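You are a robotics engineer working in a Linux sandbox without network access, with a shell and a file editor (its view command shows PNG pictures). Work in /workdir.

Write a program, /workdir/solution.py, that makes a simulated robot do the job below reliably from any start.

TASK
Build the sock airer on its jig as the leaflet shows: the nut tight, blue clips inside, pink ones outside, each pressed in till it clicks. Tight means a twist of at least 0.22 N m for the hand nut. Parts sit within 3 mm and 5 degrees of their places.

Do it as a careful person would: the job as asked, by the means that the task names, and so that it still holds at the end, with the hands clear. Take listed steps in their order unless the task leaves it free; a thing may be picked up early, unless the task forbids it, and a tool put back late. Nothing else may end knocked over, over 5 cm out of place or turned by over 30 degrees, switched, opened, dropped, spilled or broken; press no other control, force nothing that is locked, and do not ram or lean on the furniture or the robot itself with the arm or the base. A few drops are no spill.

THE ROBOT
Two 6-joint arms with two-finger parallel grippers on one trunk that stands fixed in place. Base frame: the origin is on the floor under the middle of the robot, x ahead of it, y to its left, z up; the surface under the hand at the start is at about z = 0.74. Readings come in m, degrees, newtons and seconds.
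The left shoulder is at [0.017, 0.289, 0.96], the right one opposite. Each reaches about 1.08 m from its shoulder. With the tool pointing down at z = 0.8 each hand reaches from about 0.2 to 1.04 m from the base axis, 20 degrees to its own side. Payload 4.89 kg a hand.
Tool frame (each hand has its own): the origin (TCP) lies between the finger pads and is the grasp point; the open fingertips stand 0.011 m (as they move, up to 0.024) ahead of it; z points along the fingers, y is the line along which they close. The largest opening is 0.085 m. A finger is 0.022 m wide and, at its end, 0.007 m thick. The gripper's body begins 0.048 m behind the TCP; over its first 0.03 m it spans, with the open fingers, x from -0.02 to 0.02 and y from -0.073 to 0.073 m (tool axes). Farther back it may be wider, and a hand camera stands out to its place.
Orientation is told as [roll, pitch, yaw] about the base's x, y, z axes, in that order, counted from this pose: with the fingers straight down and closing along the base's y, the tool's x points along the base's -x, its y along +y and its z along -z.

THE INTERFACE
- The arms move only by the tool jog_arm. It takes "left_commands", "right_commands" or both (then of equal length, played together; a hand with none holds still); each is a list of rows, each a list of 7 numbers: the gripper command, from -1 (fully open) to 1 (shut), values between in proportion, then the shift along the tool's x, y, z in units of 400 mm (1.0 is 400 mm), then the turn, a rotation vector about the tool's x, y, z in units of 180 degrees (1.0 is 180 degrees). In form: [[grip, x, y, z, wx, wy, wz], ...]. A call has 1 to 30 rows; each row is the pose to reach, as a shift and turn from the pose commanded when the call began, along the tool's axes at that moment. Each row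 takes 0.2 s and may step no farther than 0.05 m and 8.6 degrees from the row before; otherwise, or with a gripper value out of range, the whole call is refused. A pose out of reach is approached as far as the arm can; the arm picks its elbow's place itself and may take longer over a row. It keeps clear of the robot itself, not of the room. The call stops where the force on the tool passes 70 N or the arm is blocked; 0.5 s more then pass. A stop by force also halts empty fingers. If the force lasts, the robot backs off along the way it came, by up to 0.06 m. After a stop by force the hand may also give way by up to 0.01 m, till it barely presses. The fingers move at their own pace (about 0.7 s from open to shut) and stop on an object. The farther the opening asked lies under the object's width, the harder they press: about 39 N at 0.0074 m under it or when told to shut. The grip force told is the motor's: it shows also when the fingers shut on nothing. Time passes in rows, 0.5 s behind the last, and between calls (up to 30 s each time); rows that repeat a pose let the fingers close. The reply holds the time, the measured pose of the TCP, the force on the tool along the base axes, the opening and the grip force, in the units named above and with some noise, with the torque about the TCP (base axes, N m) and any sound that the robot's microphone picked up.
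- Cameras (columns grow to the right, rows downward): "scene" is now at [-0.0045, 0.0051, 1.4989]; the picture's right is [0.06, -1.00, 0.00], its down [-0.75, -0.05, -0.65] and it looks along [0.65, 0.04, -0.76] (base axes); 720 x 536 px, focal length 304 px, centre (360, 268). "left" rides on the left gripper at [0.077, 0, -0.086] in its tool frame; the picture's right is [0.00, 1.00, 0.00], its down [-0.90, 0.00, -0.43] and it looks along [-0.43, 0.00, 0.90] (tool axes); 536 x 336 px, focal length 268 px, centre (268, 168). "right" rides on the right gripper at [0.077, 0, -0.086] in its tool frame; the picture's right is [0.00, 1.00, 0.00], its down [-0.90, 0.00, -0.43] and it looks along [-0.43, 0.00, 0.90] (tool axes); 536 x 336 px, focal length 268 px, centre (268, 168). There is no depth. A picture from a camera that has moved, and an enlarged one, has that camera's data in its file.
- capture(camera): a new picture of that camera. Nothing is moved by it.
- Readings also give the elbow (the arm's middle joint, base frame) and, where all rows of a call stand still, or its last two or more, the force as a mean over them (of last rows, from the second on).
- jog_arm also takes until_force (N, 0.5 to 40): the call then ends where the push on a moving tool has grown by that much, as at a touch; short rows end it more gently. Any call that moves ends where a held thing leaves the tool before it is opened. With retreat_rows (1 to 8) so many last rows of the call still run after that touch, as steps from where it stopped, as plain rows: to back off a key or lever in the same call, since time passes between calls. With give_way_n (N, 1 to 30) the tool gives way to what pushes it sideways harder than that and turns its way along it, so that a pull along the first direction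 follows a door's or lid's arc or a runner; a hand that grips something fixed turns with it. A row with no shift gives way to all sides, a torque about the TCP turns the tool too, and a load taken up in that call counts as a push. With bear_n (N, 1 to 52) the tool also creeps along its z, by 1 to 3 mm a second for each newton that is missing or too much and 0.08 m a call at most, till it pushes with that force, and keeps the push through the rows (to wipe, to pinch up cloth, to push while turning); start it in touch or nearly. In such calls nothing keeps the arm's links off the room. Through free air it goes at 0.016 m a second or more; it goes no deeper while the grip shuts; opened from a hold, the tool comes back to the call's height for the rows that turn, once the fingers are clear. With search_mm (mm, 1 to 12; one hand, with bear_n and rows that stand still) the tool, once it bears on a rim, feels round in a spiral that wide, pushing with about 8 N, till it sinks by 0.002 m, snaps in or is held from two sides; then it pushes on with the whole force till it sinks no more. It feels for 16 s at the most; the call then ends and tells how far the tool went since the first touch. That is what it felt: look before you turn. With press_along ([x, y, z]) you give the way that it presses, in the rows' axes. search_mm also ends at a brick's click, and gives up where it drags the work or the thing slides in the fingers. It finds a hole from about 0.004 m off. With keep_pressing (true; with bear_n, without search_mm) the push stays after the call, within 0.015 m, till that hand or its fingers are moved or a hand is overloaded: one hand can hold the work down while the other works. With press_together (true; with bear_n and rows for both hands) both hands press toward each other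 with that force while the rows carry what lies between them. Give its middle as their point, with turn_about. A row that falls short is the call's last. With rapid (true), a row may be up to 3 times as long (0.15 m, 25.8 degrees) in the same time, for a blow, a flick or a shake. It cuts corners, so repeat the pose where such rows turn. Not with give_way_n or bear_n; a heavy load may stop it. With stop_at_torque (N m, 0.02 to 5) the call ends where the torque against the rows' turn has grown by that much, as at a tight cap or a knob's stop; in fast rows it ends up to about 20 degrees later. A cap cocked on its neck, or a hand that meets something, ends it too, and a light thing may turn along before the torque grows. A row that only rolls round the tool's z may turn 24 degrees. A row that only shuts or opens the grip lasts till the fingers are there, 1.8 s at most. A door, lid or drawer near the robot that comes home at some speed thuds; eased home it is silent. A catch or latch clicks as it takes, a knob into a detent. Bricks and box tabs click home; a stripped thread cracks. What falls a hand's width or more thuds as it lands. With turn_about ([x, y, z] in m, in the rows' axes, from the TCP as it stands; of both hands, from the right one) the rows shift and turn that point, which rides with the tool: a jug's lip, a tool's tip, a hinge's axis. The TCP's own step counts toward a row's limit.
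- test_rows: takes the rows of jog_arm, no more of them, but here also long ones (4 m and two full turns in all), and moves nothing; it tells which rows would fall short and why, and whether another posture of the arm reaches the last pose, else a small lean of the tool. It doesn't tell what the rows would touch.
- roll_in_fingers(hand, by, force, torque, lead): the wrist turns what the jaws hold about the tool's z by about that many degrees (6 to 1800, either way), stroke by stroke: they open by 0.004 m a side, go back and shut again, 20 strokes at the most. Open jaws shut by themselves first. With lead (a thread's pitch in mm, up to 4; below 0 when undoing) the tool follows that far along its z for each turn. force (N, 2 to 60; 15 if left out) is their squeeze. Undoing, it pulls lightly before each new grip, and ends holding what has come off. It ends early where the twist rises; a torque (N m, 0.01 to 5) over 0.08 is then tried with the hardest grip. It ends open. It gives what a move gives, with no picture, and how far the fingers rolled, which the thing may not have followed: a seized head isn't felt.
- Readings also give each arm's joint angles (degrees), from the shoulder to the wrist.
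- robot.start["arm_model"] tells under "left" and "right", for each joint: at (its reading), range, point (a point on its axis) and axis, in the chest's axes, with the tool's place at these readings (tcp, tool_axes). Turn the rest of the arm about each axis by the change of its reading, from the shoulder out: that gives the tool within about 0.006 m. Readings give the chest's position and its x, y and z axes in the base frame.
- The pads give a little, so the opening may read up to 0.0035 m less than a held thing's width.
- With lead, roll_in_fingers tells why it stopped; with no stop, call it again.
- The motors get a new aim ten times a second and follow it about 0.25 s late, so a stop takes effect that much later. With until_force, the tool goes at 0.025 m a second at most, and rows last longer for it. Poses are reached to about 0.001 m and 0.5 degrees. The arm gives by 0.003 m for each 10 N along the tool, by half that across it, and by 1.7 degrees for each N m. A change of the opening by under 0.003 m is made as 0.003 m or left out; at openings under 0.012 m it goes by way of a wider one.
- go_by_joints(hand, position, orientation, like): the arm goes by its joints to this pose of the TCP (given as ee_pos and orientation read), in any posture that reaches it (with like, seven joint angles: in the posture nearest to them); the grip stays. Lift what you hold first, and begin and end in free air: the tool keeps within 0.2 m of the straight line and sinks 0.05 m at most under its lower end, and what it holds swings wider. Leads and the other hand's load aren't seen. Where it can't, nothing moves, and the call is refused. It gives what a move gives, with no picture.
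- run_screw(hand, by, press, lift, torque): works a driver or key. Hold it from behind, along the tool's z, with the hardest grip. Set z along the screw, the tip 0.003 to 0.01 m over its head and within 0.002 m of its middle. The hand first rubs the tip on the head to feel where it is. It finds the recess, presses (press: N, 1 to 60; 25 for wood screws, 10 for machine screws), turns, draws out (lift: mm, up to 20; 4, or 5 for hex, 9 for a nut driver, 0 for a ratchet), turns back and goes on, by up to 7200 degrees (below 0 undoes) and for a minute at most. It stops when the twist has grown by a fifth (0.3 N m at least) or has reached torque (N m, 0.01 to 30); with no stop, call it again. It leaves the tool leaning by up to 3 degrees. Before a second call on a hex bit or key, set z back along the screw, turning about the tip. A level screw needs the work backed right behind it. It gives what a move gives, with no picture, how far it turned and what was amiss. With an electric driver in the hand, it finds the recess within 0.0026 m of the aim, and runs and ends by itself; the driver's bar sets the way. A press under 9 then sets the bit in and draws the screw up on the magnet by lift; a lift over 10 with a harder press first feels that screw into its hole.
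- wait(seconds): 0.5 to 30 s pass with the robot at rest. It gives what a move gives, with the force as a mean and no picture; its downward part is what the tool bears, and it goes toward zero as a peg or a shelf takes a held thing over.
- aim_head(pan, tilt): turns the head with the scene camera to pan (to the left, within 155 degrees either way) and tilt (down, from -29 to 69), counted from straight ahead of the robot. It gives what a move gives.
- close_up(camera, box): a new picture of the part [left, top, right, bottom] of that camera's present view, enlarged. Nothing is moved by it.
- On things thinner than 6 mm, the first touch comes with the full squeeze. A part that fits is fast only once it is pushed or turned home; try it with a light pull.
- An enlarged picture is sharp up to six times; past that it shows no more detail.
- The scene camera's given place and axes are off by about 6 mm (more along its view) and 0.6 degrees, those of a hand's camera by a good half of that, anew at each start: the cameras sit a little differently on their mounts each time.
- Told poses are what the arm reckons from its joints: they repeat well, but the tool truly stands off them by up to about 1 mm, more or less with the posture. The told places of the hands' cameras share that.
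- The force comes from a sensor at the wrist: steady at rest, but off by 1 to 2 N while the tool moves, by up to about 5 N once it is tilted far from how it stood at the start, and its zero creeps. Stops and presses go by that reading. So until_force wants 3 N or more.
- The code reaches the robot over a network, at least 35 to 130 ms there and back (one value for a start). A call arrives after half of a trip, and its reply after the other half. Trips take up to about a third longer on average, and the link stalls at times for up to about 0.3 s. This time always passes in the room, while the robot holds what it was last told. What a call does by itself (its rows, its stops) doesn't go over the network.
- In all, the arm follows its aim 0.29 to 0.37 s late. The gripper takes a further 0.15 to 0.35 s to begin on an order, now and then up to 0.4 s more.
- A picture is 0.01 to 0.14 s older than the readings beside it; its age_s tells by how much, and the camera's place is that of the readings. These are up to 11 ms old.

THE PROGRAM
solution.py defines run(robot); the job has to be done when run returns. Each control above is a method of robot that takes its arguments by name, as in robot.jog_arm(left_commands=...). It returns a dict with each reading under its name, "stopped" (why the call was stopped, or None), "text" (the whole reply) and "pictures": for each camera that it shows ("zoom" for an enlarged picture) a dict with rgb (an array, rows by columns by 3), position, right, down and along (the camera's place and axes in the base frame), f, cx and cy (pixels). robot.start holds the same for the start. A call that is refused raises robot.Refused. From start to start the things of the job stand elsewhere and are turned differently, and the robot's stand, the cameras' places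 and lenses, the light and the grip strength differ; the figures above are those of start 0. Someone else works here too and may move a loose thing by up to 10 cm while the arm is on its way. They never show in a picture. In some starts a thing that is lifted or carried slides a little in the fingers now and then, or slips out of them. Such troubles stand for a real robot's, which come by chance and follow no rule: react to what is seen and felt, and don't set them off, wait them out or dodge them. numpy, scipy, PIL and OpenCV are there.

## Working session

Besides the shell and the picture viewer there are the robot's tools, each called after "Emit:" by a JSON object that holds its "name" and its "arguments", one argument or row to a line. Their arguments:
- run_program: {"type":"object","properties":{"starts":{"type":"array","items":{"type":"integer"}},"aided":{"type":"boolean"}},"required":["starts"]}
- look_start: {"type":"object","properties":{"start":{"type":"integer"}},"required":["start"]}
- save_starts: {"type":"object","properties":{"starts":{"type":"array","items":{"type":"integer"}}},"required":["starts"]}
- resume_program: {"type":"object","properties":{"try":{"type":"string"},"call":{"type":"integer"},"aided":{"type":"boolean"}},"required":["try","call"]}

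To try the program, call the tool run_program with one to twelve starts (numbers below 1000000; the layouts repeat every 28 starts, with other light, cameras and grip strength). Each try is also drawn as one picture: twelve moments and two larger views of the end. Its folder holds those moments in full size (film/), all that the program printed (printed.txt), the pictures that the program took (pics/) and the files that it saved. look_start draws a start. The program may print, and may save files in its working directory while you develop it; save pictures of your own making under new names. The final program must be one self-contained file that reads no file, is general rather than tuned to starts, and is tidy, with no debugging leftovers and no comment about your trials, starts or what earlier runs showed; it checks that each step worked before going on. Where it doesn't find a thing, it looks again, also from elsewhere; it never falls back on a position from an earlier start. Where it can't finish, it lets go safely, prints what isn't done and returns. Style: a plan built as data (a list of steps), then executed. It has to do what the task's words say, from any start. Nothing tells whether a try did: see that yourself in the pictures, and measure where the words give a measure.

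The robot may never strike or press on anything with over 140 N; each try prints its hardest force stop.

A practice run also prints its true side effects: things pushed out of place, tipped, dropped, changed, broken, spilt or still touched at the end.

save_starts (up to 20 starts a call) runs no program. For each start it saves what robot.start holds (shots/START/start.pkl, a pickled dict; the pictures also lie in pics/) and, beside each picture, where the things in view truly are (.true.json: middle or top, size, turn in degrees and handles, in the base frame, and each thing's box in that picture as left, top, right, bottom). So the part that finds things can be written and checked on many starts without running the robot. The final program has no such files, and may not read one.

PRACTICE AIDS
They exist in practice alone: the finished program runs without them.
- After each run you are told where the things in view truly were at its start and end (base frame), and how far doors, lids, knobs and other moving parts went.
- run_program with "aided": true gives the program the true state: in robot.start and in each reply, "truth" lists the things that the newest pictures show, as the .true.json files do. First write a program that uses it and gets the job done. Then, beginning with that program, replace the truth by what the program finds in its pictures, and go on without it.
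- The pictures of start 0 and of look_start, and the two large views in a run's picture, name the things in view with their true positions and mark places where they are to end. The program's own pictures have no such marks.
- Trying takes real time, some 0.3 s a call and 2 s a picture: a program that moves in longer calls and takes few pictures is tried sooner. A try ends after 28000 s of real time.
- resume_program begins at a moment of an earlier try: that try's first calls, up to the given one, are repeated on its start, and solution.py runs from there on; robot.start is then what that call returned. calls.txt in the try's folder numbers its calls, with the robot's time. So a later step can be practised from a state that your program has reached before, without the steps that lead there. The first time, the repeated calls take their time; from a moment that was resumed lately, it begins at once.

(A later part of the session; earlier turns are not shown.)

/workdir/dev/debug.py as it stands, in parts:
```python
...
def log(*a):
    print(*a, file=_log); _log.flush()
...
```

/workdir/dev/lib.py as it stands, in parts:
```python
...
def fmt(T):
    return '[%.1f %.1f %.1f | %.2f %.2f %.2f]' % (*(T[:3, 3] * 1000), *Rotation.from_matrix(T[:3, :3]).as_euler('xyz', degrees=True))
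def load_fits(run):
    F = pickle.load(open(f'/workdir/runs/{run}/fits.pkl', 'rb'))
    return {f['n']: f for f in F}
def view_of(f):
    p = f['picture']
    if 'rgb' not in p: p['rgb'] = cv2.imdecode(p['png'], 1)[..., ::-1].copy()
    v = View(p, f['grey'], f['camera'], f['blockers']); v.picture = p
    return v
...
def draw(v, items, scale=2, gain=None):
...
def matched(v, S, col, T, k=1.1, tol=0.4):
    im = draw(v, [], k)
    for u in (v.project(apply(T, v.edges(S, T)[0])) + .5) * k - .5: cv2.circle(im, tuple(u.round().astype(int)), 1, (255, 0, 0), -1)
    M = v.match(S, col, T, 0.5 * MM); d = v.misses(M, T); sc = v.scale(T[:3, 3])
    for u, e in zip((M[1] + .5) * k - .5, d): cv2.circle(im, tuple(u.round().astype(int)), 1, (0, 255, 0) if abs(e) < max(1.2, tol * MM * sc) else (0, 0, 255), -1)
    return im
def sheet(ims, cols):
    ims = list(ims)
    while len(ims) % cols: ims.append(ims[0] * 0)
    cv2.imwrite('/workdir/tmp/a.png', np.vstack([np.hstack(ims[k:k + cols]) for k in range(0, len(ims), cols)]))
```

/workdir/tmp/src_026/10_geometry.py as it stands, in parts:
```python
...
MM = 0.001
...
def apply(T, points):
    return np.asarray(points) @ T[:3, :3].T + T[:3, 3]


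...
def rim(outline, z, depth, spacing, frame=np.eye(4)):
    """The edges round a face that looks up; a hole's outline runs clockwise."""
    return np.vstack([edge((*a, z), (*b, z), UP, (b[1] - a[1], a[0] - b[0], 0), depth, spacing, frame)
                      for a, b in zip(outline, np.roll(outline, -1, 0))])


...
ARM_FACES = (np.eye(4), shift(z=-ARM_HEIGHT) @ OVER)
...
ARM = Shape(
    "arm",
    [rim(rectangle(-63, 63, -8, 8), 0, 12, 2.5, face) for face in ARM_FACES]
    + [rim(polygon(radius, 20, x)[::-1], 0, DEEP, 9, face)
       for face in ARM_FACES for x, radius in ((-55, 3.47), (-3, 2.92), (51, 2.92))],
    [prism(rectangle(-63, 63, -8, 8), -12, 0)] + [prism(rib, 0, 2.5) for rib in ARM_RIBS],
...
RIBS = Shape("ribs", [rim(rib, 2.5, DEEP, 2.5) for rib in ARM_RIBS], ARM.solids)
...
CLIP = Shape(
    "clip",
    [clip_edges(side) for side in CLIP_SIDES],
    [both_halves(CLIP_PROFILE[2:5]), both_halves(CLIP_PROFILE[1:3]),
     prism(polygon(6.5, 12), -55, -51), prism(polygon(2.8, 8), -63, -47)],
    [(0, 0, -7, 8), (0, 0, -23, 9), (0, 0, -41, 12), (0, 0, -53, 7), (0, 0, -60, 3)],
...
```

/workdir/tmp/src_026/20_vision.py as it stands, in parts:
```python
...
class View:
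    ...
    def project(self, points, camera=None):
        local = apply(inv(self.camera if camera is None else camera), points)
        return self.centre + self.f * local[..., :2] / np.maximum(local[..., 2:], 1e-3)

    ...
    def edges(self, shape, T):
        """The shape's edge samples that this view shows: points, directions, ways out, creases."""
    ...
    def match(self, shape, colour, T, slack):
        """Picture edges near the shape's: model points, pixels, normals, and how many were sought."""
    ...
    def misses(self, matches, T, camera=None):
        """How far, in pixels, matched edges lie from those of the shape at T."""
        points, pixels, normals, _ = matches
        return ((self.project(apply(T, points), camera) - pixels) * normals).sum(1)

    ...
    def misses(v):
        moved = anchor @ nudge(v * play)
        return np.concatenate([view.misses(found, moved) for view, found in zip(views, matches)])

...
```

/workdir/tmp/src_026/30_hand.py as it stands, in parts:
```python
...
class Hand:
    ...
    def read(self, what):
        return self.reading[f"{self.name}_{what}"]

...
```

```bash
cd /workdir && for s in 15 9; do grep -h "CALL roll" runs/026_start$s/log.txt | sed 's/CALL roll_in_fingers//' | cut -c1-420; echo; done; awk '/CHECKPOINT 366/,/CHECKPOINT 443/' runs/026_start7/log.txt | grep -v "^  fit\|TAKE_STOCK" | cut -c1-260 | head -70
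```

```text
     {'hand': 'left', 'by': 360, 'lead': np.float64(1.25), 'torque': 0.3} fingers rolled: 360.0 | strokes: 3 [0.6757, -0.0005, 0.8669] [0.0, -0.7, -149.6] [-0.9, 0.0, -0.4] [-0.01, -0.12, 0.0] 0.0507
     {'hand': 'right', 'by': 900, 'lead': np.float64(1.25), 'torque': 0.3} fingers rolled: 900.0 | strokes: 7 [0.675, 0.0001, 0.8699] [-1.1, -1.3, 23.9] [-1.1, 0.3, 0.8] [-0.01, -0.16, 0.0] 0.0492
     {'hand': 'right', 'by': 900, 'lead': np.float64(1.25), 'torque': 0.3} fingers rolled: 690.0 | strokes: 5 | stopped: the grip shut on nothing [0.6707, 0.0008, 0.8788] [-2.1, -1.0, 54.2] [-1.1, 0.2, 0.9] [0.0, -0.16, 0.0] 0.0
     {'hand': 'right', 'by': 900, 'lead': np.float64(1.25), 'torque': 0.3} fingers rolled: 220.0 | strokes: 4 | stopped: the twist at the wrist rose to the torque asked for [0.6754, 0.0001, 0.8617] [0.0, 0.5, 26.9] [-1.1, -0.6, 1.0] [0.1, -0.17, 0.0] 0.0492

     {'hand': 'left', 'by': 360, 'lead': np.float64(1.25), 'torque': 0.3} fingers rolled: 360.0 | strokes: 3 [0.7751, 0.0008, 0.8697] [0.3, -0.1, -149.7] [0.2, -0.6, 1.7] [0.08, 0.02, -0.01] 0.0509
     {'hand': 'left', 'by': 900, 'lead': np.float64(1.25), 'torque': 0.3} fingers rolled: 900.0 | strokes: 7 [0.7745, 0.0002, 0.8668] [0.3, -0.7, -21.0] [-0.3, 0.2, 0.9] [-0.03, -0.03, 0.0] 0.0497
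     {'hand': 'left', 'by': 900, 'lead': np.float64(1.25), 'torque': 0.3} fingers rolled: 900.0 | strokes: 7 [0.7742, -0.0003, 0.8664] [0.8, -0.8, -20.8] [-0.2, -0.4, 0.9] [0.08, -0.02, 0.01] 0.0504
     {'hand': 'left', 'by': 900, 'lead': np.float64(1.25), 'torque': 0.3} fingers rolled: 7.0 | strokes: 2 | stopped: the twist at the wrist rose to the torque asked for [0.7743, 0.0, 0.8665] [0.7, -0.8, -40.1] [-0.2, -0.7, 0.0] [0.09, -0.01, -0.01] 0.0504

CHECKPOINT 366 fit blue clip 6
CHOOSE_GRASP -> None
CHOOSE_GRASP -> cost 15 right blue clip at [807.6 -415.4 809.6 | 0.00 0.00 167.38] tool [805.7 -415.0 814.1 | -0.00 -6.00 -12.62] hold [-1.5 -0.0 4.7 | 0.00 -6.00 180.00] rolls -3 -43 spare 0.194 0.021
    t946.3 r 2  [0.826, -0.1276, 0.9222] [-0.2, -0.1, 91.2] F [-0.5, 0.0, -0.7] w 0.0235 0.1 
    t950.5 r 17  [0.8074, -0.4151, 0.8486] [0.0, -6.0, -12.2] F [-0.3, 0.0, 0.5] w 0.0235 0.1 
    settle x1 [0.8066, -0.4149, 0.8486] [0.0, -6.0, -11.7] key err [0.07 0.13 0.49] ang 0.10
    t954.6 r 12 {'until_force': 5} [0.8062, -0.4149, 0.8142] [0.0, -5.9, -11.7] F [-0.6, 0.1, 0.2] w 0.0235 0.1 
    t956.3 r 2  [0.8061, -0.4149, 0.8142] [0.0, -6.0, -11.7] F [-0.6, 0.1, 0.1] w 0.0119 43.6 
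    t957.8 r 4 {'until_force': 15} [0.8062, -0.4148, 0.8307] [0.0, -5.9, -11.7] F [-0.2, 0.0, -0.4] w 0.0119 43.3 
PICK -> [-1.9 -0.0 4.8 | 0.00 -6.00 180.00] key [ 4.7  -0.   67.48]
LOOKOUT -> [0. 0. 0.]
    t959.6 r 17  [0.8141, -0.3873, 0.9193] [-0.1, -5.8, -13.0] F [-0.7, -1.3, -0.6] w 0.0 35.1 stopped in row 6 (right hand): the held thing left the tool; the commanded pose is now the measured one
TROUBLE the right hand did not get where it was sent: stopped in row 6 (right hand): the held thing left the tool; the commanded pose is now the measured one
   TRUTH airer arm [0.895, -0.09, 0.825] -29.0 tilt 179 [0.817, 0.833]
   TRUTH sock clip [0.82, -0.42, 0.78] -1.0 tilt 28 [0.746, 0.813]
   TRUTH sock clip [0.827, -0.127, 0.855] 91.0 tilt 1 [0.824, 0.887]
   TRUTH sock clip [0.892, -0.01, 0.855] 31.0 tilt 1 [0.824, 0.887]
CHECKPOINT 376 fit blue clip 6
    t963.4 r 3  [0.8198, -0.3987, 0.9682] [-0.2, -0.1, -14.1] F [-0.1, 0.2, -0.4] w 0.0 35.9 
    t965.5 r 2  [0.8198, -0.3987, 0.9681] [-0.3, -0.1, -14.1] F [-0.3, 0.4, -0.2] w 0.0853 0.0 
EXAMINE blue [ 834.33 -427.97  747.6 ]
    t967.6 r 3  [0.8543, -0.4299, 0.9054] [0.2, 0.5, -16.2] F [-0.2, -0.4, -0.3] w 0.0853 0.0 
    t969.9 r 6  [0.7597, -0.4289, 0.8892] [11.1, -33.9, -19.9] F [-0.3, -0.4, -0.3] w 0.0853 0.0 
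    t972.7 r 9  [0.8549, -0.5238, 0.8726] [31.6, 16.2, -24.2] F [-0.4, -0.4, 0.3] w 0.0853 0.1 
    t975.4 r 8  [0.8502, -0.3983, 0.905] [-9.6, -2.5, -5.2] F [-0.7, -0.1, 0.1] w 0.0853 0.0 
    t978.0 r 8  [0.8503, -0.3469, 0.8842] [-24.2, -26.2, -44.9] F [-1.0, -0.2, -0.5] w 0.0853 0.1 
CARVE -> 311
MAKE_OUT clip 311 [821.1 -420.8 782.7 | 81.94 59.88 161.75] -> [833.6 -425.0 807.9 | 8.14 26.23 -2.52] seen 0.90
   TRUTH sock clip [0.82, -0.42, 0.78] -1.0 tilt 28 [0.746, 0.813]
CHOOSE_GRASP -> cost 17 right blue clip at [833.6 -425.0 807.9 | 8.14 26.23 -2.52] tool [831.0 -425.6 815.5 | 7.37 8.39 -5.06] hold [-3.7 0.0 7.2 | 0.00 18.00 0.00] rolls 7 -45 spare 0.106 0.055
    t988.0 r 2  [0.8502, -0.347, 0.8841] [-24.2, -26.1, -44.8] F [-0.9, 0.1, -1.0] w 0.024 0.0 
    t990.7 r 10  [0.832, -0.4266, 0.8495] [7.3, 8.3, -4.8] F [-0.3, 0.5, 0.4] w 0.024 0.1 
    settle x1 [0.832, -0.4253, 0.8498] [7.9, 8.3, -4.1] key err [0.23 0.34 0.71] ang 0.13
    t994.8 r 12 {'until_force': 5} [0.832, -0.425, 0.8152] [7.9, 8.3, -4.1] F [-0.1, 0.6, 0.7] w 0.024 0.2 
    t996.5 r 2  [0.8319, -0.425, 0.8151] [7.9, 8.3, -4.1] F [-0.1, 0.1, 0.9] w 0.0119 43.9 
    t998.0 r 4 {'until_force': 15} [0.8316, -0.4252, 0.8317] [7.9, 8.3, -4.1] F [0.0, 0.2, -0.7] w 0.0119 43.6 
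PICK -> [-3.6 0.0 7.1 | 0.00 18.00 0.00] key [15.88  0.   67.04]
LOOKOUT -> [0. 0. 0.]
    t1003.2 r 17  [0.8887, -0.087, 0.9235] [-0.3, -17.8, -29.1] F [-0.4, -0.5, -0.7] w 0.0119 44.0 
MEASURE_HOLD -> [-3.3 0.1 7.4 | 0.11 18.11 -0.00] key [16.25  0.01 67.25]
    settle x1 [0.8898, -0.0868, 0.9028] [0.4, -18.0, -29.3] key err [-0.01  0.11 -0.78] ang 0.30
LINE_UP -> in seat frame [0.1 -0.2 12.2 | 0.27 0.11 0.04] key err [-0.06  0.09 12.22]
    t1006.7 r 30 {'until_force': 4} [0.8894, -0.0867, 0.901] [0.3, -18.0, -29.3] F [-0.7, -0.4, 0.0] w 0.0119 44.2 stopped in row 8 (right hand): touch
    t1010.5 r 3 {'bear_n': 10, 'search_mm': 5, 'press_along': [0.30901699437494756, -0.004979697520957338, 0.9510434794477453]} [0.8882, -0.0866, 0.8932] [0.6, -18.4, -29.4] F [-0.4, -0.2, 0.3] w 0.0119 43.6 the right tool went since the first touch: [-0.0012,
ENGAGE -> [-1.4 -0.8 2.7 | 0.46 -0.29 -0.00]
    t1014.5 r 22 {'until_force': 24} [0.8883, -0.0859, 0.893] [0.8, -18.9, -29.5] F [-1.0, -0.9, 1.6] w 0.0119 43.6 stopped in row 17 (right hand): touch
    t1019.5 r 22 {'until_force': 32} [0.8884, -0.0861, 0.8929] [0.7, -19.0, -29.5] F [-0.7, -0.1, 1.6] w 0.0119 44.2 stopped in row 22 (right hand): touch
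    t1024.6 r 22 {'until_force': 40} [0.8882, -0.0859, 0.8926] [0.9, -19.5, -29.5] F [-5.7, -0.9, 37.0] w 0.0119 44.3 
    t1027.8 r 2  [0.8883, -0.0847, 0.8928] [0.8, -18.3, -29.5] F [-1.1, -0.6, -0.5] w 0.0235 0.1 
    t1029.4 r 5  [0.8878, -0.0858, 0.9043] [0.8, -18.3, -29.5] F [-0.9, -0.4, -0.4] w 0.0235 0.0 
TROUBLE the right hand did not get where it was sent: None
   TRUTH airer arm [0.897, -0.09, 0.825] -28.0 tilt 179 [0.817, 0.833]
   TRUTH sock clip [0.894, -0.089, 0.856] -29.0 tilt 1 [0.824, 0.887]
   TRUTH sock clip [0.892, -0.011, 0.855] 31.0 tilt 1 [0.824, 0.887]
CHECKPOINT 408 fit blue clip 6
CHOOSE_GRASP -> cost 18 right blue clip at [893.2 -88.4 886.8 | 0.74 -1.39 -29.22] tool [891.4 -87.5 891.2 | 0.75 -7.39 -29.30] hold [-1.5 0.0 4.7 | 0.00 6.00 0.00] rolls -43 -43 spare 0.028 0.021
    t1032.8 r 2  [0.8878, -0.0858, 0.9042] [0.8, -18.3, -29.5] F [-0.8, -0.3, -0.6] w 0.0235 0.0 
    t1034.1 r 3  [0.8916, -0.0877, 0.9243] [0.6, -7.6, -29.4] F [-0.7, -0.1, -0.7] w 0.0235 0.1 
    settle x1 [0.8921, -0.0876, 0.926] [1.1, -7.4, -25.5] key err [ 0.37 -0.19  0.76] ang 0.49
    t1038.3 r 12 {'until_force': 5} [0.8918, -0.0874, 0.8918] [1.1, -7.4, -25.5] F [-0.6, -0.5, 0.0] w 0.0235 0.0 
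    t1039.8 r 2  [0.8919, -0.0874, 0.892] [1.0, -7.4, -25.5] F [-0.7, -0.7, 0.0] w 0.0119 44.0 
    t1041.2 r 4 {'until_force': 15} [0.8918, -0.0874, 0.908] [1.1, -7.3, -25.5] F [-0.9, 0.2, -0.8] w 0.0119 43.7 
PICK -> [-1.2 0.0 5.4 | 0.00 6.00 0.00] key [ 5.39  0.   68.08]
LOOKOUT -> [0. 0. 0.]
    t1042.4 r 2  [0.8936, -0.0881, 0.9241] [-0.1, -5.8, -29.0] F [-0.2, 0.0, -0.8] w 0.0119 44.0 
MEASURE_HOLD -> [-1.3 0.2 7.4 | 0.93 17.93 -0.21] key [18.07 -0.85 67.32]
    settle x2 [0.8916, -0.0869, 0.9042] [0.9, -18.1, -29.3] key err [-0.04 -0.01 -0.  ] ang 0.34
LINE_UP -> in seat frame [-0.2 0.1 13.0 | -0.14 -0.17 -0.25] key err [-0.03 -0.03 13.  ]
    t1048.7 r 30 {'until_force': 4} [0.8915, -0.0867, 0.8988] [0.9, -18.1, -29.3] F [-0.3, -0.3, 0.6] w 0.0119 43.4 stopped in row 10 (right hand): touch
    t1066.0 r 3 {'bear_n': 10, 'search_mm': 5, 'press_along': [0.31067642963073194, -0.014930052206554967, 0.9503984688608302]} [0.8971, -0.0889, 0.8985] [1.6, -17.9, -29.3] F [-3.0, 6.1, 7.8] w 0.0119 44.1 the right tool went since the first touch: [0.0052, -
```

```bash
cd /workdir && awk '/CHECKPOINT 150/,/CHECKPOINT 210/' runs/026_start7/log.txt | grep -v "TAKE_STOCK\|^    t\|settle" | cut -c1-250 | head -60
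```

```text
CHECKPOINT 150 fit arm 6
  fit 73 nut yellow [1015.8 85.2 763.6 | -0.00 -0.00 14.01] seen 0.94 of 105 f 268
EXAMINE green [911.59 251.8  747.6 ]
CARVE -> 1361
MAKE_OUT arm 1361 [910.7 251.1 751.8 | -98.54 -0.36 155.17] -> [907.4 245.8 747.6 | 91.07 0.07 -24.72] seen 0.90
  fit 74 arm green [907.4 245.8 747.6 | 91.07 0.07 -24.72] seen 0.90 of 201 f 466
  fit 75 arm green [907.4 245.8 747.6 | 91.07 0.07 -24.72] seen 0.90 of 228 f 549
  fit 76 arm green [907.4 245.8 747.6 | 91.07 0.07 -24.72] seen 0.90 of 222 f 487
  fit 77 arm green [907.4 245.8 747.6 | 91.07 0.07 -24.72] seen 0.90 of 152 f 446
  fit 78 arm green [907.4 245.8 747.6 | 91.07 0.07 -24.72] seen 0.90 of 216 f 433
   TRUTH airer arm [0.911, 0.252, 0.748] -25.0 tilt 90 [0.74, 0.756]
CHOOSE_GRASP -> cost 50 left green arm at [907.4 245.8 747.6 | 91.07 0.07 -24.72] tool [890.1 260.0 766.3 | 1.60 -47.92 -25.91] hold [-0.8 -6.0 28.6 | -90.00 48.00 0.00] rolls -21 7 spare 0.214 0.085 STAGED [640.0 160.0 802.6 | 90.00 90.00 0.00]
  fit 79 arm green [908.7 245.7 747.6 | 91.07 0.07 -24.85] seen 1.00 of 112 f 583
PICK -> [-1.1 -6.0 28.5 | -90.00 48.00 0.00] key [ 35.7    6.   -12.35]
  fit 80 arm green [639.3 160.2 844.4 | -156.84 89.01 113.25] seen 0.71 of 95 f 802
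  fit 81 arm green [639.2 160.5 827.9 | -120.49 88.95 149.36] seen 0.52 of 76 f 802
  fit 82 arm green [642.5 160.9 824.4 | 95.54 67.61 5.70] seen 0.38 of 87 f 802
  fit 83 arm green [648.4 161.3 835.8 | 124.42 85.30 35.42] seen 0.60 of 105 f 802
  fit 84 arm green [639.1 160.4 828.1 | -117.91 88.90 151.95] seen 0.52 of 75 f 802
  fit 85 arm green [639.8 160.6 827.7 | -89.64 78.10 -179.78] seen 0.00 of 10 f 802
  fit 86 arm green [634.3 161.1 831.4 | -93.50 53.25 178.19] seen 0.54 of 105 f 802
MEASURE_HOLD -> [4.8 -6.4 22.4 | -90.88 48.48 -1.48] key [ 41.41   4.65 -18.88]
  fit 87 arm green [640.6 160.5 802.6 | -56.70 90.00 -144.66] seen 1.00 of 91 f 1141
CHOOSE_GRASP -> cost 100 left green arm at [640.6 160.5 802.6 | -56.70 90.00 -144.66] tool [641.1 146.1 870.2 | 0.01 -42.00 92.04] hold [34.5 -0.0 59.8 | 0.00 48.00 180.00] rolls 126 72 spare 0.169 0.267 STAGED [640.0 160.0 751.6 | 0.00 0.00 -90.00]
  fit 88 arm green [641.0 159.6 802.6 | -64.59 90.00 -155.42] seen 0.99 of 178 f 474
PICK -> [34.9 -0.0 59.8 | 0.00 48.00 180.00] key [-10.86   0.    26.91]
  fit 89 arm green [639.5 159.2 784.8 | -0.08 -0.35 -90.27] seen 0.98 of 160 f 406
  fit 90 arm green [639.5 159.2 784.8 | -0.08 -0.35 -90.27] seen 0.98 of 160 f 406
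MEASURE_HOLD -> [34.8 0.4 60.4 | 0.45 47.75 -179.42] key [-11.08   0.06  27.77]
  fit 91 arm green [639.9 159.1 751.6 | 0.00 -0.00 -89.95] seen 0.94 of 172 f 482
  fit 92 arm green [639.9 159.1 751.6 | 0.00 -0.00 -89.95] seen 0.81 of 172 f 482
  fit 93 arm green [639.9 164.9 751.6 | -0.00 0.00 90.04] seen 0.76 of 166 f 482
CHOOSE_GRASP -> None
CHOOSE_GRASP -> cost 16 right green arm at [639.9 159.1 751.6 | 0.00 -0.00 -89.95] tool [639.9 167.1 766.1 | 0.00 -0.00 -89.95] hold [-8.0 0.0 14.5 | 0.00 0.00 0.00] rolls -126 -43 spare 0.093 0.016
  fit 94 arm green [641.0 158.3 751.6 | 0.00 -0.00 -89.85] seen 0.84 of 178 f 431
  fit 95 arm green [641.0 158.3 751.6 | 0.00 -0.00 -89.84] seen 0.78 of 178 f 431
  fit 96 arm green [640.9 164.6 751.6 | -0.00 0.00 90.14] seen 0.76 of 172 f 431
PICK -> [-8.7 0.0 14.8 | 0.00 0.00 0.00] key [46.34  0.   26.76]
LOOKOUT -> [0. 0. 0.]
  fit 97 arm green [892.7 -87.7 868.4 | -0.09 0.01 -29.70] seen 0.99 of 108 f 268
  fit 98 arm green [892.7 -87.7 868.4 | -0.09 0.01 -29.70] seen 0.99 of 108 f 268
MEASURE_HOLD -> [-6.0 0.3 11.0 | -0.01 0.51 -0.00] key [49.07  0.33 22.5 ]
  fit 99 jig None [825.4 -49.9 817.6 | 0.00 0.00 30.29] seen 1.00 of 77 f 268
LINE_UP -> in seat frame [0.2 -0.5 16.0 | 0.51 0.31 -0.49] key err [ 0.12  0.09 16.34]
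ENGAGE -> [0.4 -0.4 3.7 | 0.41 0.11 -0.49]
  fit 100 arm green [896.8 -91.2 829.6 | -0.00 0.00 -30.11] seen 0.75 of 178 f 424
CHECKPOINT 210 start the nut
```

```bash
cd /workdir && cat dev/lib.py dev/showm.py && python dev/showm.py 1.0 3 026s7:74,75,76,77,78,91
```

```text
# offline access to the program's pieces
import glob, json, pickle, cv2, numpy as np
np.set_printoptions(suppress=True, precision=3, linewidth=200)
exec(compile(''.join(open(f).read() for f in sorted(glob.glob('/workdir/src/*.py'))), 'src', 'exec'))
def load_pic(path):
    path = path.replace('.png', '').replace('.json', '')
    j = json.load(open(path + '.json'))
    j['rgb'] = cv2.imread(path + '.png')[..., ::-1].copy()
    return j
def fmt(T):
    return '[%.1f %.1f %.1f | %.2f %.2f %.2f]' % (*(T[:3, 3] * 1000), *Rotation.from_matrix(T[:3, :3]).as_euler('xyz', degrees=True))
def load_fits(run):
    F = pickle.load(open(f'/workdir/runs/{run}/fits.pkl', 'rb'))
    return {f['n']: f for f in F}
def view_of(f):
    p = f['picture']
    if 'rgb' not in p: p['rgb'] = cv2.imdecode(p['png'], 1)[..., ::-1].copy()
    v = View(p, f['grey'], f['camera'], f['blockers']); v.picture = p
    return v
SHAPES = {s.name: s for s in list(globals().values()) if isinstance(s, Shape)}
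def draw(v, items, scale=2, gain=None):
    rgb = v.picture['rgb']
    gain = gain or min(3, 200 / np.percentile(rgb, 97))
    im = cv2.resize((rgb[..., ::-1] * gain).clip(0, 255).astype(np.uint8), None, fx=scale, fy=scale, interpolation=cv2.INTER_CUBIC)
    for shape, T, col in items:
        pts = v.edges(shape, T)[0]
        if len(pts):
            for u in (v.project(apply(T, pts)) + 0.5) * scale - 0.5:
                cv2.circle(im, tuple(np.round(u * 8).astype(int)), 6, col, -1, cv2.LINE_AA, 3)
    return im
import io, zlib, types
def load_bench(run, call):
    cls = dict(Grasp=Grasp, Bench=Bench, Hand=Hand, Part=Part, View=View, **{'S' + n: s for n, s in SHAPES.items()})
    class U(pickle.Unpickler):
        def persistent_load(self, k):
            return None if k == 'robot' else np.zeros(k[1], np.float32) if isinstance(k, tuple) else cls[k]
    return U(io.BytesIO(zlib.decompress(pickle.load(open(f'/workdir/runs/{run}/checkpoints.pkl', 'rb'))[call][1]))).load()
def matched(v, S, col, T, k=1.1, tol=0.4):
    im = draw(v, [], k)
    for u in (v.project(apply(T, v.edges(S, T)[0])) + .5) * k - .5: cv2.circle(im, tuple(u.round().astype(int)), 1, (255, 0, 0), -1)
    M = v.match(S, col, T, 0.5 * MM); d = v.misses(M, T); sc = v.scale(T[:3, 3])
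    for u, e in zip((M[1] + .5) * k - .5, d): cv2.circle(im, tuple(u.round().astype(int)), 1, (0, 255, 0) if abs(e) < max(1.2, tol * MM * sc) else (0, 0, 255), -1)
    return im
def sheet(ims, cols):
    ims = list(ims)
    while len(ims) % cols: ims.append(ims[0] * 0)
    cv2.imwrite('/workdir/tmp/a.png', np.vstack([np.hstack(ims[k:k + cols]) for k in range(0, len(ims), cols)]))
import sys
exec(open('/workdir/dev/lib.py').read())
# showm.py scale cols run:n,n,... run:n...
sc=float(sys.argv[1]); cols=int(sys.argv[2]); ims=[]
for a in sys.argv[3:]:
    run,ns=a.split(':'); F=load_fits(run.replace('s','_start'))
    for n in ns.split(','):
        f=F[int(n.rstrip('r'))]; s=SHAPES[f['shape']]
        im=draw(view_of(f),[] if n.endswith('r') else [(s,f['T'],(255,0,255)),(s,f['R'],(0,0,255))],sc); cv2.putText(im,'%s %s %.2f'%(run,n,f['seen']),(4,16),0,0.6,(0,0,255),2); ims.append(im)
while len(ims)%cols: ims.append(ims[0]*0)
cv2.imwrite('/workdir/tmp/a.png',np.vstack([np.hstack(ims[k:k+cols]) for k in range(0,len(ims),cols)]))
```

View /workdir/tmp/a.png

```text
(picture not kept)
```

```bash
cd /workdir && cat > tmp/t.py <<'EOF'
exec(open('/workdir/dev/lib.py').read())
F=load_fits('026_start7')
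for n in (74,75,76,77,78,87,88,89,91,94,100):
    v=view_of(F[n]); T=F[n]['R']; row=[]
    for face in ARM_FACES:
        m=v.match(RIBS,'green',T@face,0.3*MM); row.append('%d/%d'%((np.abs(v.misses(m,T@face))<1.5).sum(),m[3]))
    print(n,row)
# ordinary arms, as seen before the pick and after the release
for run in ('026_start7','026_start4','026_start12','026_start19'):
    F=load_fits(run); row=[]
    for n,f in F.items():
        if f['shape']=='arm' and f['seen']>0.9 and f['picture']['f']>350 and n<110:
            v=view_of(f); T=f['R']; m=v.match(RIBS,'green',T,0.3*MM); row.append('%d:%d/%d'%(n,(np.abs(v.misses(m,T))<1.5).sum(),m[3]))
    print(run,' '.join(row))
EOF
python tmp/t.py; python dev/showm.py 1.0 3 026s7:77r,78r,88r,94r,100r 026s4:25r
```

```text
74 ['3/48', '2/24']
75 ['39/48', '0/0']
76 ['8/48', '0/0']
77 ['8/24', '20/24']
78 ['20/20', '29/48']
87 ['4/22', '10/23']
88 ['0/48', '0/0']
89 ['0/48', '0/0']
91 ['0/48', '0/0']
94 ['0/48', '0/0']
100 ['0/48', '0/0']
026_start7 35:45/48 36:45/48 41:33/48 42:37/48 43:37/48 48:43/48 49:46/48 50:46/48 55:43/48 56:44/48 57:44/48 62:20/48 63:34/48 64:34/48 69:35/48 70:39/48 71:39/48 74:3/48 75:39/48 76:8/48 77:8/24 78:20/20 79:0/24 87:4/22 88:0/48 89:0/48 90:0/48 91:0/48
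026_start4 41:37/48 42:37/48 47:29/48 48:37/48 49:37/48 54:40/48 55:34/48 56:34/48 61:44/48 62:32/48 63:32/48 68:34/48 69:41/48 70:41/48 75:23/48 76:39/48 77:39/48 82:38/48 90:37/48 92:30/48 93:31/48 96:37/48 98:39/48 99:30/46 102:39/48 104:25/43 108:38/48
026_start12 42:33/48 43:33/48 48:37/48 49:32/48 50:32/48 52:40/48 53:47/48 54:42/48 55:36/48 56:39/48 57:36/48 58:36/48 63:33/48 64:41/48 65:41/48 70:46/48 71:37/48 72:37/48 74:29/48 75:29/48 77:31/48 78:41/48 79:41/48 84:25/48 85:41/48 86:41/48 91:43/48 103:33/48 104:39/48 108:45/48 109:43/48
026_start19 47:35/48 48:35/48 53:37/48 54:43/48 55:43/48 60:41/48 61:26/48 62:26/48 67:43/48 68:36/48 69:36/48 71:29/48 72:29/48 74:31/48 75:40/48 76:39/48 81:26/48 82:33/48 83:33/48 88:45/48 99:44/48 100:43/48
```

View /workdir/tmp/a.png

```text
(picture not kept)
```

```bash
cd /workdir
cat > tmp/t.py <<'EOF'
exec(open('/workdir/dev/lib.py').read())
def ribs2(view,T,lim=4):
    outline=view.project(apply(T,ARM.edges[:,:3]))
    def apart_from(px): return (np.linalg.norm(px[:,None]-outline,axis=2)>lim).all(1)
    found=view.match(RIBS,'green',T,0.3*MM)
    sought=apart_from(view.project(apply(T,view.edges(RIBS,T)[0]))).sum()
    good=((np.abs(view.misses(found,T))<1.5)&apart_from(view.project(apply(T,found[0])))).sum()
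    return good,sought
import os
for d in sorted(glob.glob('/workdir/runs/02[246]_*')):
    run=os.path.basename(d)
    if 'MAKE_OUT arm' not in open(d+'/log.txt').read(): continue
    F=load_fits(run); ns=[n for n,f in F.items() if f['play'] is None and f['shape']=='arm']
    for k in range(0,len(ns),5):
        print(run,fmt(F[ns[k]]['R']),[' '.join('%d/%d'%ribs2(view_of(F[n]),F[n]['R']@face) for n in ns[k:k+5]) for face in ARM_FACES])
F=load_fits('026_start7')
for n in (35,41,62,79,87,88,91,94,100): print(n,[ribs2(view_of(F[n]),F[n]['R']@face) for face in ARM_FACES])
EOF
python tmp/t.py; awk '/CHECKPOINT 291/,/CHECKPOINT 365/' runs/026_start5/log.txt | grep -v "TAKE_STOCK\|TRUTH\|CARVE\|w 0.085\|clip blue.*seen 0.8[0-9] of" | cut -c1-250 | head -40
```

```text
024_start11 [726.1 139.3 751.9 | -0.20 0.04 -14.00] ['45/47 34/34 46/46 26/27 20/22', '0/0 0/0 0/0 0/0 0/0']
024_start15 [615.1 307.4 752.0 | 0.19 -0.10 2.09] ['39/48 34/34 20/20 25/48 39/40', '0/0 0/0 0/0 0/0 0/0']
024_start4 [676.9 155.3 752.3 | -0.22 -0.06 13.55] ['45/48 16/19 14/24 46/48 25/26', '0/0 0/0 0/0 0/0 0/0']
024_start5 [776.3 197.4 751.6 | -0.69 0.08 -3.51] ['46/48 30/33 45/48 21/24 14/21', '0/0 0/0 0/0 0/0 0/0']
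024_start7 [693.6 444.4 751.5 | -0.42 0.04 76.89] ['40/48 20/22 36/38 21/24 20/48', '0/0 0/0 0/0 0/0 0/0']
024_start7 [641.7 162.2 751.9 | 0.46 0.04 -3.78] ['21/28 12/18 24/24 11/28 13/19', '0/0 0/0 0/0 0/0 0/0']
024_start9 [960.5 -97.6 752.7 | -0.14 0.09 -32.72] ['45/48 27/28 23/24 42/48 26/28', '0/0 0/0 0/0 0/0 0/0']
026_start11 [725.4 140.0 751.9 | -0.60 0.05 -14.34] ['43/48 16/19 48/48 26/28 15/24', '0/0 0/0 0/0 0/0 0/0']
026_start12 [616.0 178.8 751.8 | -0.62 0.06 132.63] ['40/48 20/20 34/38 13/24 14/20', '0/0 0/0 0/0 0/0 0/0']
026_start22 [772.6 213.0 751.6 | 0.52 0.08 8.96] ['46/48 35/38 19/21 48/48 20/20', '0/0 0/0 0/0 0/0 0/0']
026_start22 [669.7 115.5 751.4 | -0.09 0.05 1.33] ['42/48 29/38 45/47 24/24 28/28', '0/0 0/0 0/0 0/0 0/0']
026_start7 [907.4 245.8 747.6 | 91.07 0.07 -24.72] ['0/1 19/23 2/27 8/24 0/0', '0/0 0/0 0/0 20/24 0/0']
026_start9 [960.1 -97.1 752.4 | 0.34 0.23 -33.13] ['42/48 28/28 23/24 43/48 25/28', '0/0 0/0 0/0 0/0 0/0']
35 [(np.int64(36), np.int64(38)), (np.int64(0), np.int64(0))]
41 [(np.int64(26), np.int64(38)), (np.int64(0), np.int64(0))]
62 [(np.int64(19), np.int64(44)), (np.int64(0), np.int64(0))]
79 [(np.int64(0), np.int64(24)), (np.int64(20), np.int64(24))]
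87 [(np.int64(4), np.int64(10)), (np.int64(9), np.int64(22))]
88 [(np.int64(0), np.int64(41)), (np.int64(0), np.int64(0))]
91 [(np.int64(0), np.int64(46)), (np.int64(0), np.int64(0))]
94 [(np.int64(0), np.int64(42)), (np.int64(0), np.int64(0))]
100 [(np.int64(0), np.int64(44)), (np.int64(0), np.int64(0))]
CHECKPOINT 291 fit blue clip 6
CHOOSE_GRASP -> None
CHOOSE_GRASP -> cost 109 right blue clip at [693.5 -135.5 809.3 | 0.00 0.00 143.54] tool [687.0 -144.3 814.6 | 0.00 36.00 -126.46] hold [5.7 -0.0 10.7 | -36.00 -0.00 90.00] rolls -135 -131 spare 0.259 0.221 STAGED [666.1 -172.5 809.3 | 0.00 0.00 143.
    t824.3 r 2  [0.7075, -0.039, 0.9208] [0.0, 0.0, 30.8] F [0.0, 0.4, -0.7] w 0.024 0.0 
    t830.8 r 28  [0.6871, -0.1439, 0.8495] [0.2, 36.1, -125.9] F [-0.4, -2.1, 2.8] w 0.024 0.1 
  fit 145 clip blue [693.1 -136.2 809.3 | -0.00 -0.00 142.62] seen 0.42 of 222 f 1607
PICK -> moved
    t836.0 r 20  [0.697, -0.1339, 0.9789] [0.1, 0.3, 12.8] F [-0.7, 0.2, -0.5] w 0.024 0.1 
  fit 146 board wood [694.5 -221.8 754.3 | -0.00 -0.00 143.44] seen 0.75 of 106 f 268
EXAMINE blue [ 705.58 -130.74  747.3 ]
MAKE_OUT clip 145 [694.5 -134.5 789.4 | 163.30 84.00 32.90] -> [693.3 -135.8 809.8 | 0.22 0.08 142.09] seen 0.83
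CHOOSE_GRASP -> None
CHOOSE_GRASP -> cost 109 right blue clip at [693.3 -135.8 809.3 | 0.00 0.00 142.09] tool [686.6 -144.4 814.6 | 0.00 36.00 -127.91] hold [5.7 -0.0 10.7 | -36.00 -0.00 90.00] rolls -137 -131 spare 0.257 0.221 STAGED [666.1 -172.5 809.3 | 0.00 0.00 143.
    t862.6 r 2  [0.6719, -0.0513, 0.8942] [-29.9, -2.0, 30.9] F [-1.5, 1.3, -1.9] w 0.0255 0.1 
    t868.4 r 25  [0.6863, -0.1452, 0.8481] [0.1, 35.8, -127.8] F [-0.5, -1.6, 2.7] w 0.0255 0.0 
  fit 152 clip blue [693.3 -136.1 809.3 | -0.00 -0.00 143.09] seen 0.38 of 222 f 1606
PICK -> moved
    t873.9 r 21  [0.6964, -0.1341, 0.9799] [0.4, 0.1, 13.1] F [-0.2, 0.2, -0.8] w 0.0255 0.1 
  fit 153 board wood [694.6 -222.2 754.3 | -0.00 -0.00 143.63] seen 0.81 of 106 f 268
EXAMINE blue [ 706.69 -130.62  747.3 ]
MAKE_OUT clip 139 [694.7 -134.6 787.5 | 144.40 82.07 30.54] -> [693.3 -135.7 809.9 | 0.03 0.00 142.63] seen 0.89
CHOOSE_GRASP -> None
CHOOSE_GRASP -> cost 108 right blue clip at [693.3 -135.7 809.3 | 0.00 0.00 142.63] tool [686.7 -144.4 814.6 | 0.00 36.00 -127.37] hold [5.7 -0.0 10.7 | -36.00 -0.00 90.00] rolls -136 -131 spare 0.258 0.221 STAGED [666.1 -172.5 809.3 | 0.00 0.00 143.
    t900.3 r 2  [0.6725, -0.0507, 0.8948] [-30.0, -1.4, 31.4] F [-1.2, 1.7, -1.7] w 0.0248 0.1 
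    t906.0 r 25  [0.6868, -0.1447, 0.8489] [-0.2, 36.1, -127.4] F [-0.3, -1.8, 2.8] w 0.0248 0.1 
  fit 159 clip blue [693.4 -136.1 809.3 | -0.00 -0.00 142.51] seen 0.38 of 222 f 1607
PICK -> moved
    t911.4 r 21  [0.6956, -0.1344, 0.9791] [0.1, 0.0, 13.0] F [-0.3, -0.2, -0.6] w 0.0248 0.0 
  fit 160 board wood [694.5 -222.4 754.3 | -0.00 -0.00 143.69] seen 0.84 of 106 f 268
EXAMINE blue [ 706.18 -130.36  747.3 ]
MAKE_OUT clip 134 [694.4 -134.6 787.5 | 138.21 82.63 24.55] -> [693.0 -135.8 810.1 | 0.00 0.11 142.65] seen 0.86
CHOOSE_GRASP -> None
CHOOSE_GRASP -> cost 102 right blue clip at [693.0 -135.8 809.3 | 0.00 0.00 142.65] tool [687.4 -143.1 815.0 | 0.00 30.00 -127.35] hold [5.2 0.0 9.6 | -30.00 0.00 90.00] rolls -136 -131 spare 0.275 0.238 STAGED [666.1 -172.5 809.3 | 0.00 0.00 143.54]
    t937.4 r 2  [0.6734, -0.0509, 0.8941] [-29.8, -1.5, 31.3] F [-1.1, 1.1, -1.9] w 0.0255 0.1 
    t943.0 r 24  [0.6868, -0.1433, 0.8488] [0.4, 29.9, -127.0] F [-0.5, -1.5, 2.4] w 0.0255 0.0 
  fit 166 clip blue [693.3 -135.8 809.3 | -0.00 -0.00 142.06] seen 0.43 of 168 f 1607
PICK -> moved
    t948.2 r 20  [0.6965, -0.1354, 0.9794] [0.3, 0.2, 12.8] F [-0.4, -0.3, -0.1] w 0.0255 0.1 
  fit 167 board wood [694.3 -222.4 754.3 | -0.00 -0.00 143.72] seen 0.80 of 106 f 268
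EXAMINE blue [ 706.79 -130.41  747.3 ]
```

```bash
cd /workdir && awk '/CHECKPOINT 291/,/CHECKPOINT 365/' runs/026_start5/log.txt | tail -14 | cut -c1-220; cat > tmp/t.py <<'EOF'
exec(open('/workdir/dev/lib.py').read())
F=load_fits('026_start5'); G=load_fits('026_start7')
ims=[draw(view_of(F[145]),[],1.0),matched(view_of(F[145]),CLIP,'blue',F[145]['R'],1.0),matched(view_of(F[166]),CLIP,'blue',F[166]['R'],1.0)]
ims+=[draw(view_of(G[75]),[],1.0),matched(view_of(G[75]),RIBS,'green',G[75]['R'],1.0),draw(view_of(F[147]),[],1.0)]
sheet(ims,3)
EOF
python tmp/t.py
```

```text
  fit 171 clip blue [693.0 -135.7 810.1 | -0.01 0.11 143.02] seen 0.83 of 164 f 458
  fit 172 clip blue [693.0 -135.7 810.1 | -0.01 0.11 143.02] seen 0.83 of 152 f 451
   TRUTH sock clip [0.693, -0.135, 0.778] -37.0 tilt 0 [0.747, 0.81]
CHOOSE_GRASP -> None
CHOOSE_GRASP -> cost 102 right blue clip at [693.0 -135.7 809.3 | 0.00 0.00 143.02] tool [687.5 -143.1 815.0 | 0.00 30.00 -126.98] hold [5.2 0.0 9.6 | -30.00 0.00 90.00] rolls -136 -131 spare 0.275 0.238 STAGED [666.1 -1
    t974.6 r 2  [0.6743, -0.0509, 0.8938] [-29.9, -1.9, 31.1] F [-1.3, 1.0, -1.4] w 0.0248 0.1 
    t980.2 r 24  [0.6871, -0.1436, 0.8497] [0.1, 29.9, -127.0] F [-0.3, -1.7, 2.3] w 0.0248 0.0 
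  fit 173 clip blue [693.3 -135.9 809.3 | -0.00 -0.00 142.02] seen 0.46 of 168 f 1606
    settle x2 [0.6882, -0.1437, 0.8496] [-0.6, 30.0, -128.3] key err [ 0.47 -0.39  0.58] ang 0.52
    t984.9 r 12 {'until_force': 5} [0.688, -0.1438, 0.8273] [-0.7, 30.0, -128.4] F [-0.7, -1.9, 3.3] w 0.0248 0.0 stopped in row 10 (right hand): touch
    t985.8 r 1  [0.688, -0.1426, 0.8283] [-0.6, 30.0, -128.3] F [-0.2, -1.9, 2.6] w 0.0248 0.1 
    t987.5 r 5  [0.6881, -0.1426, 0.8623] [-0.6, 30.0, -128.3] F [0.0, -1.7, 2.0] w 0.0248 0.1 
TROUBLE the fingers did not get the blue clip
CHECKPOINT 365 fit blue clip 6
```

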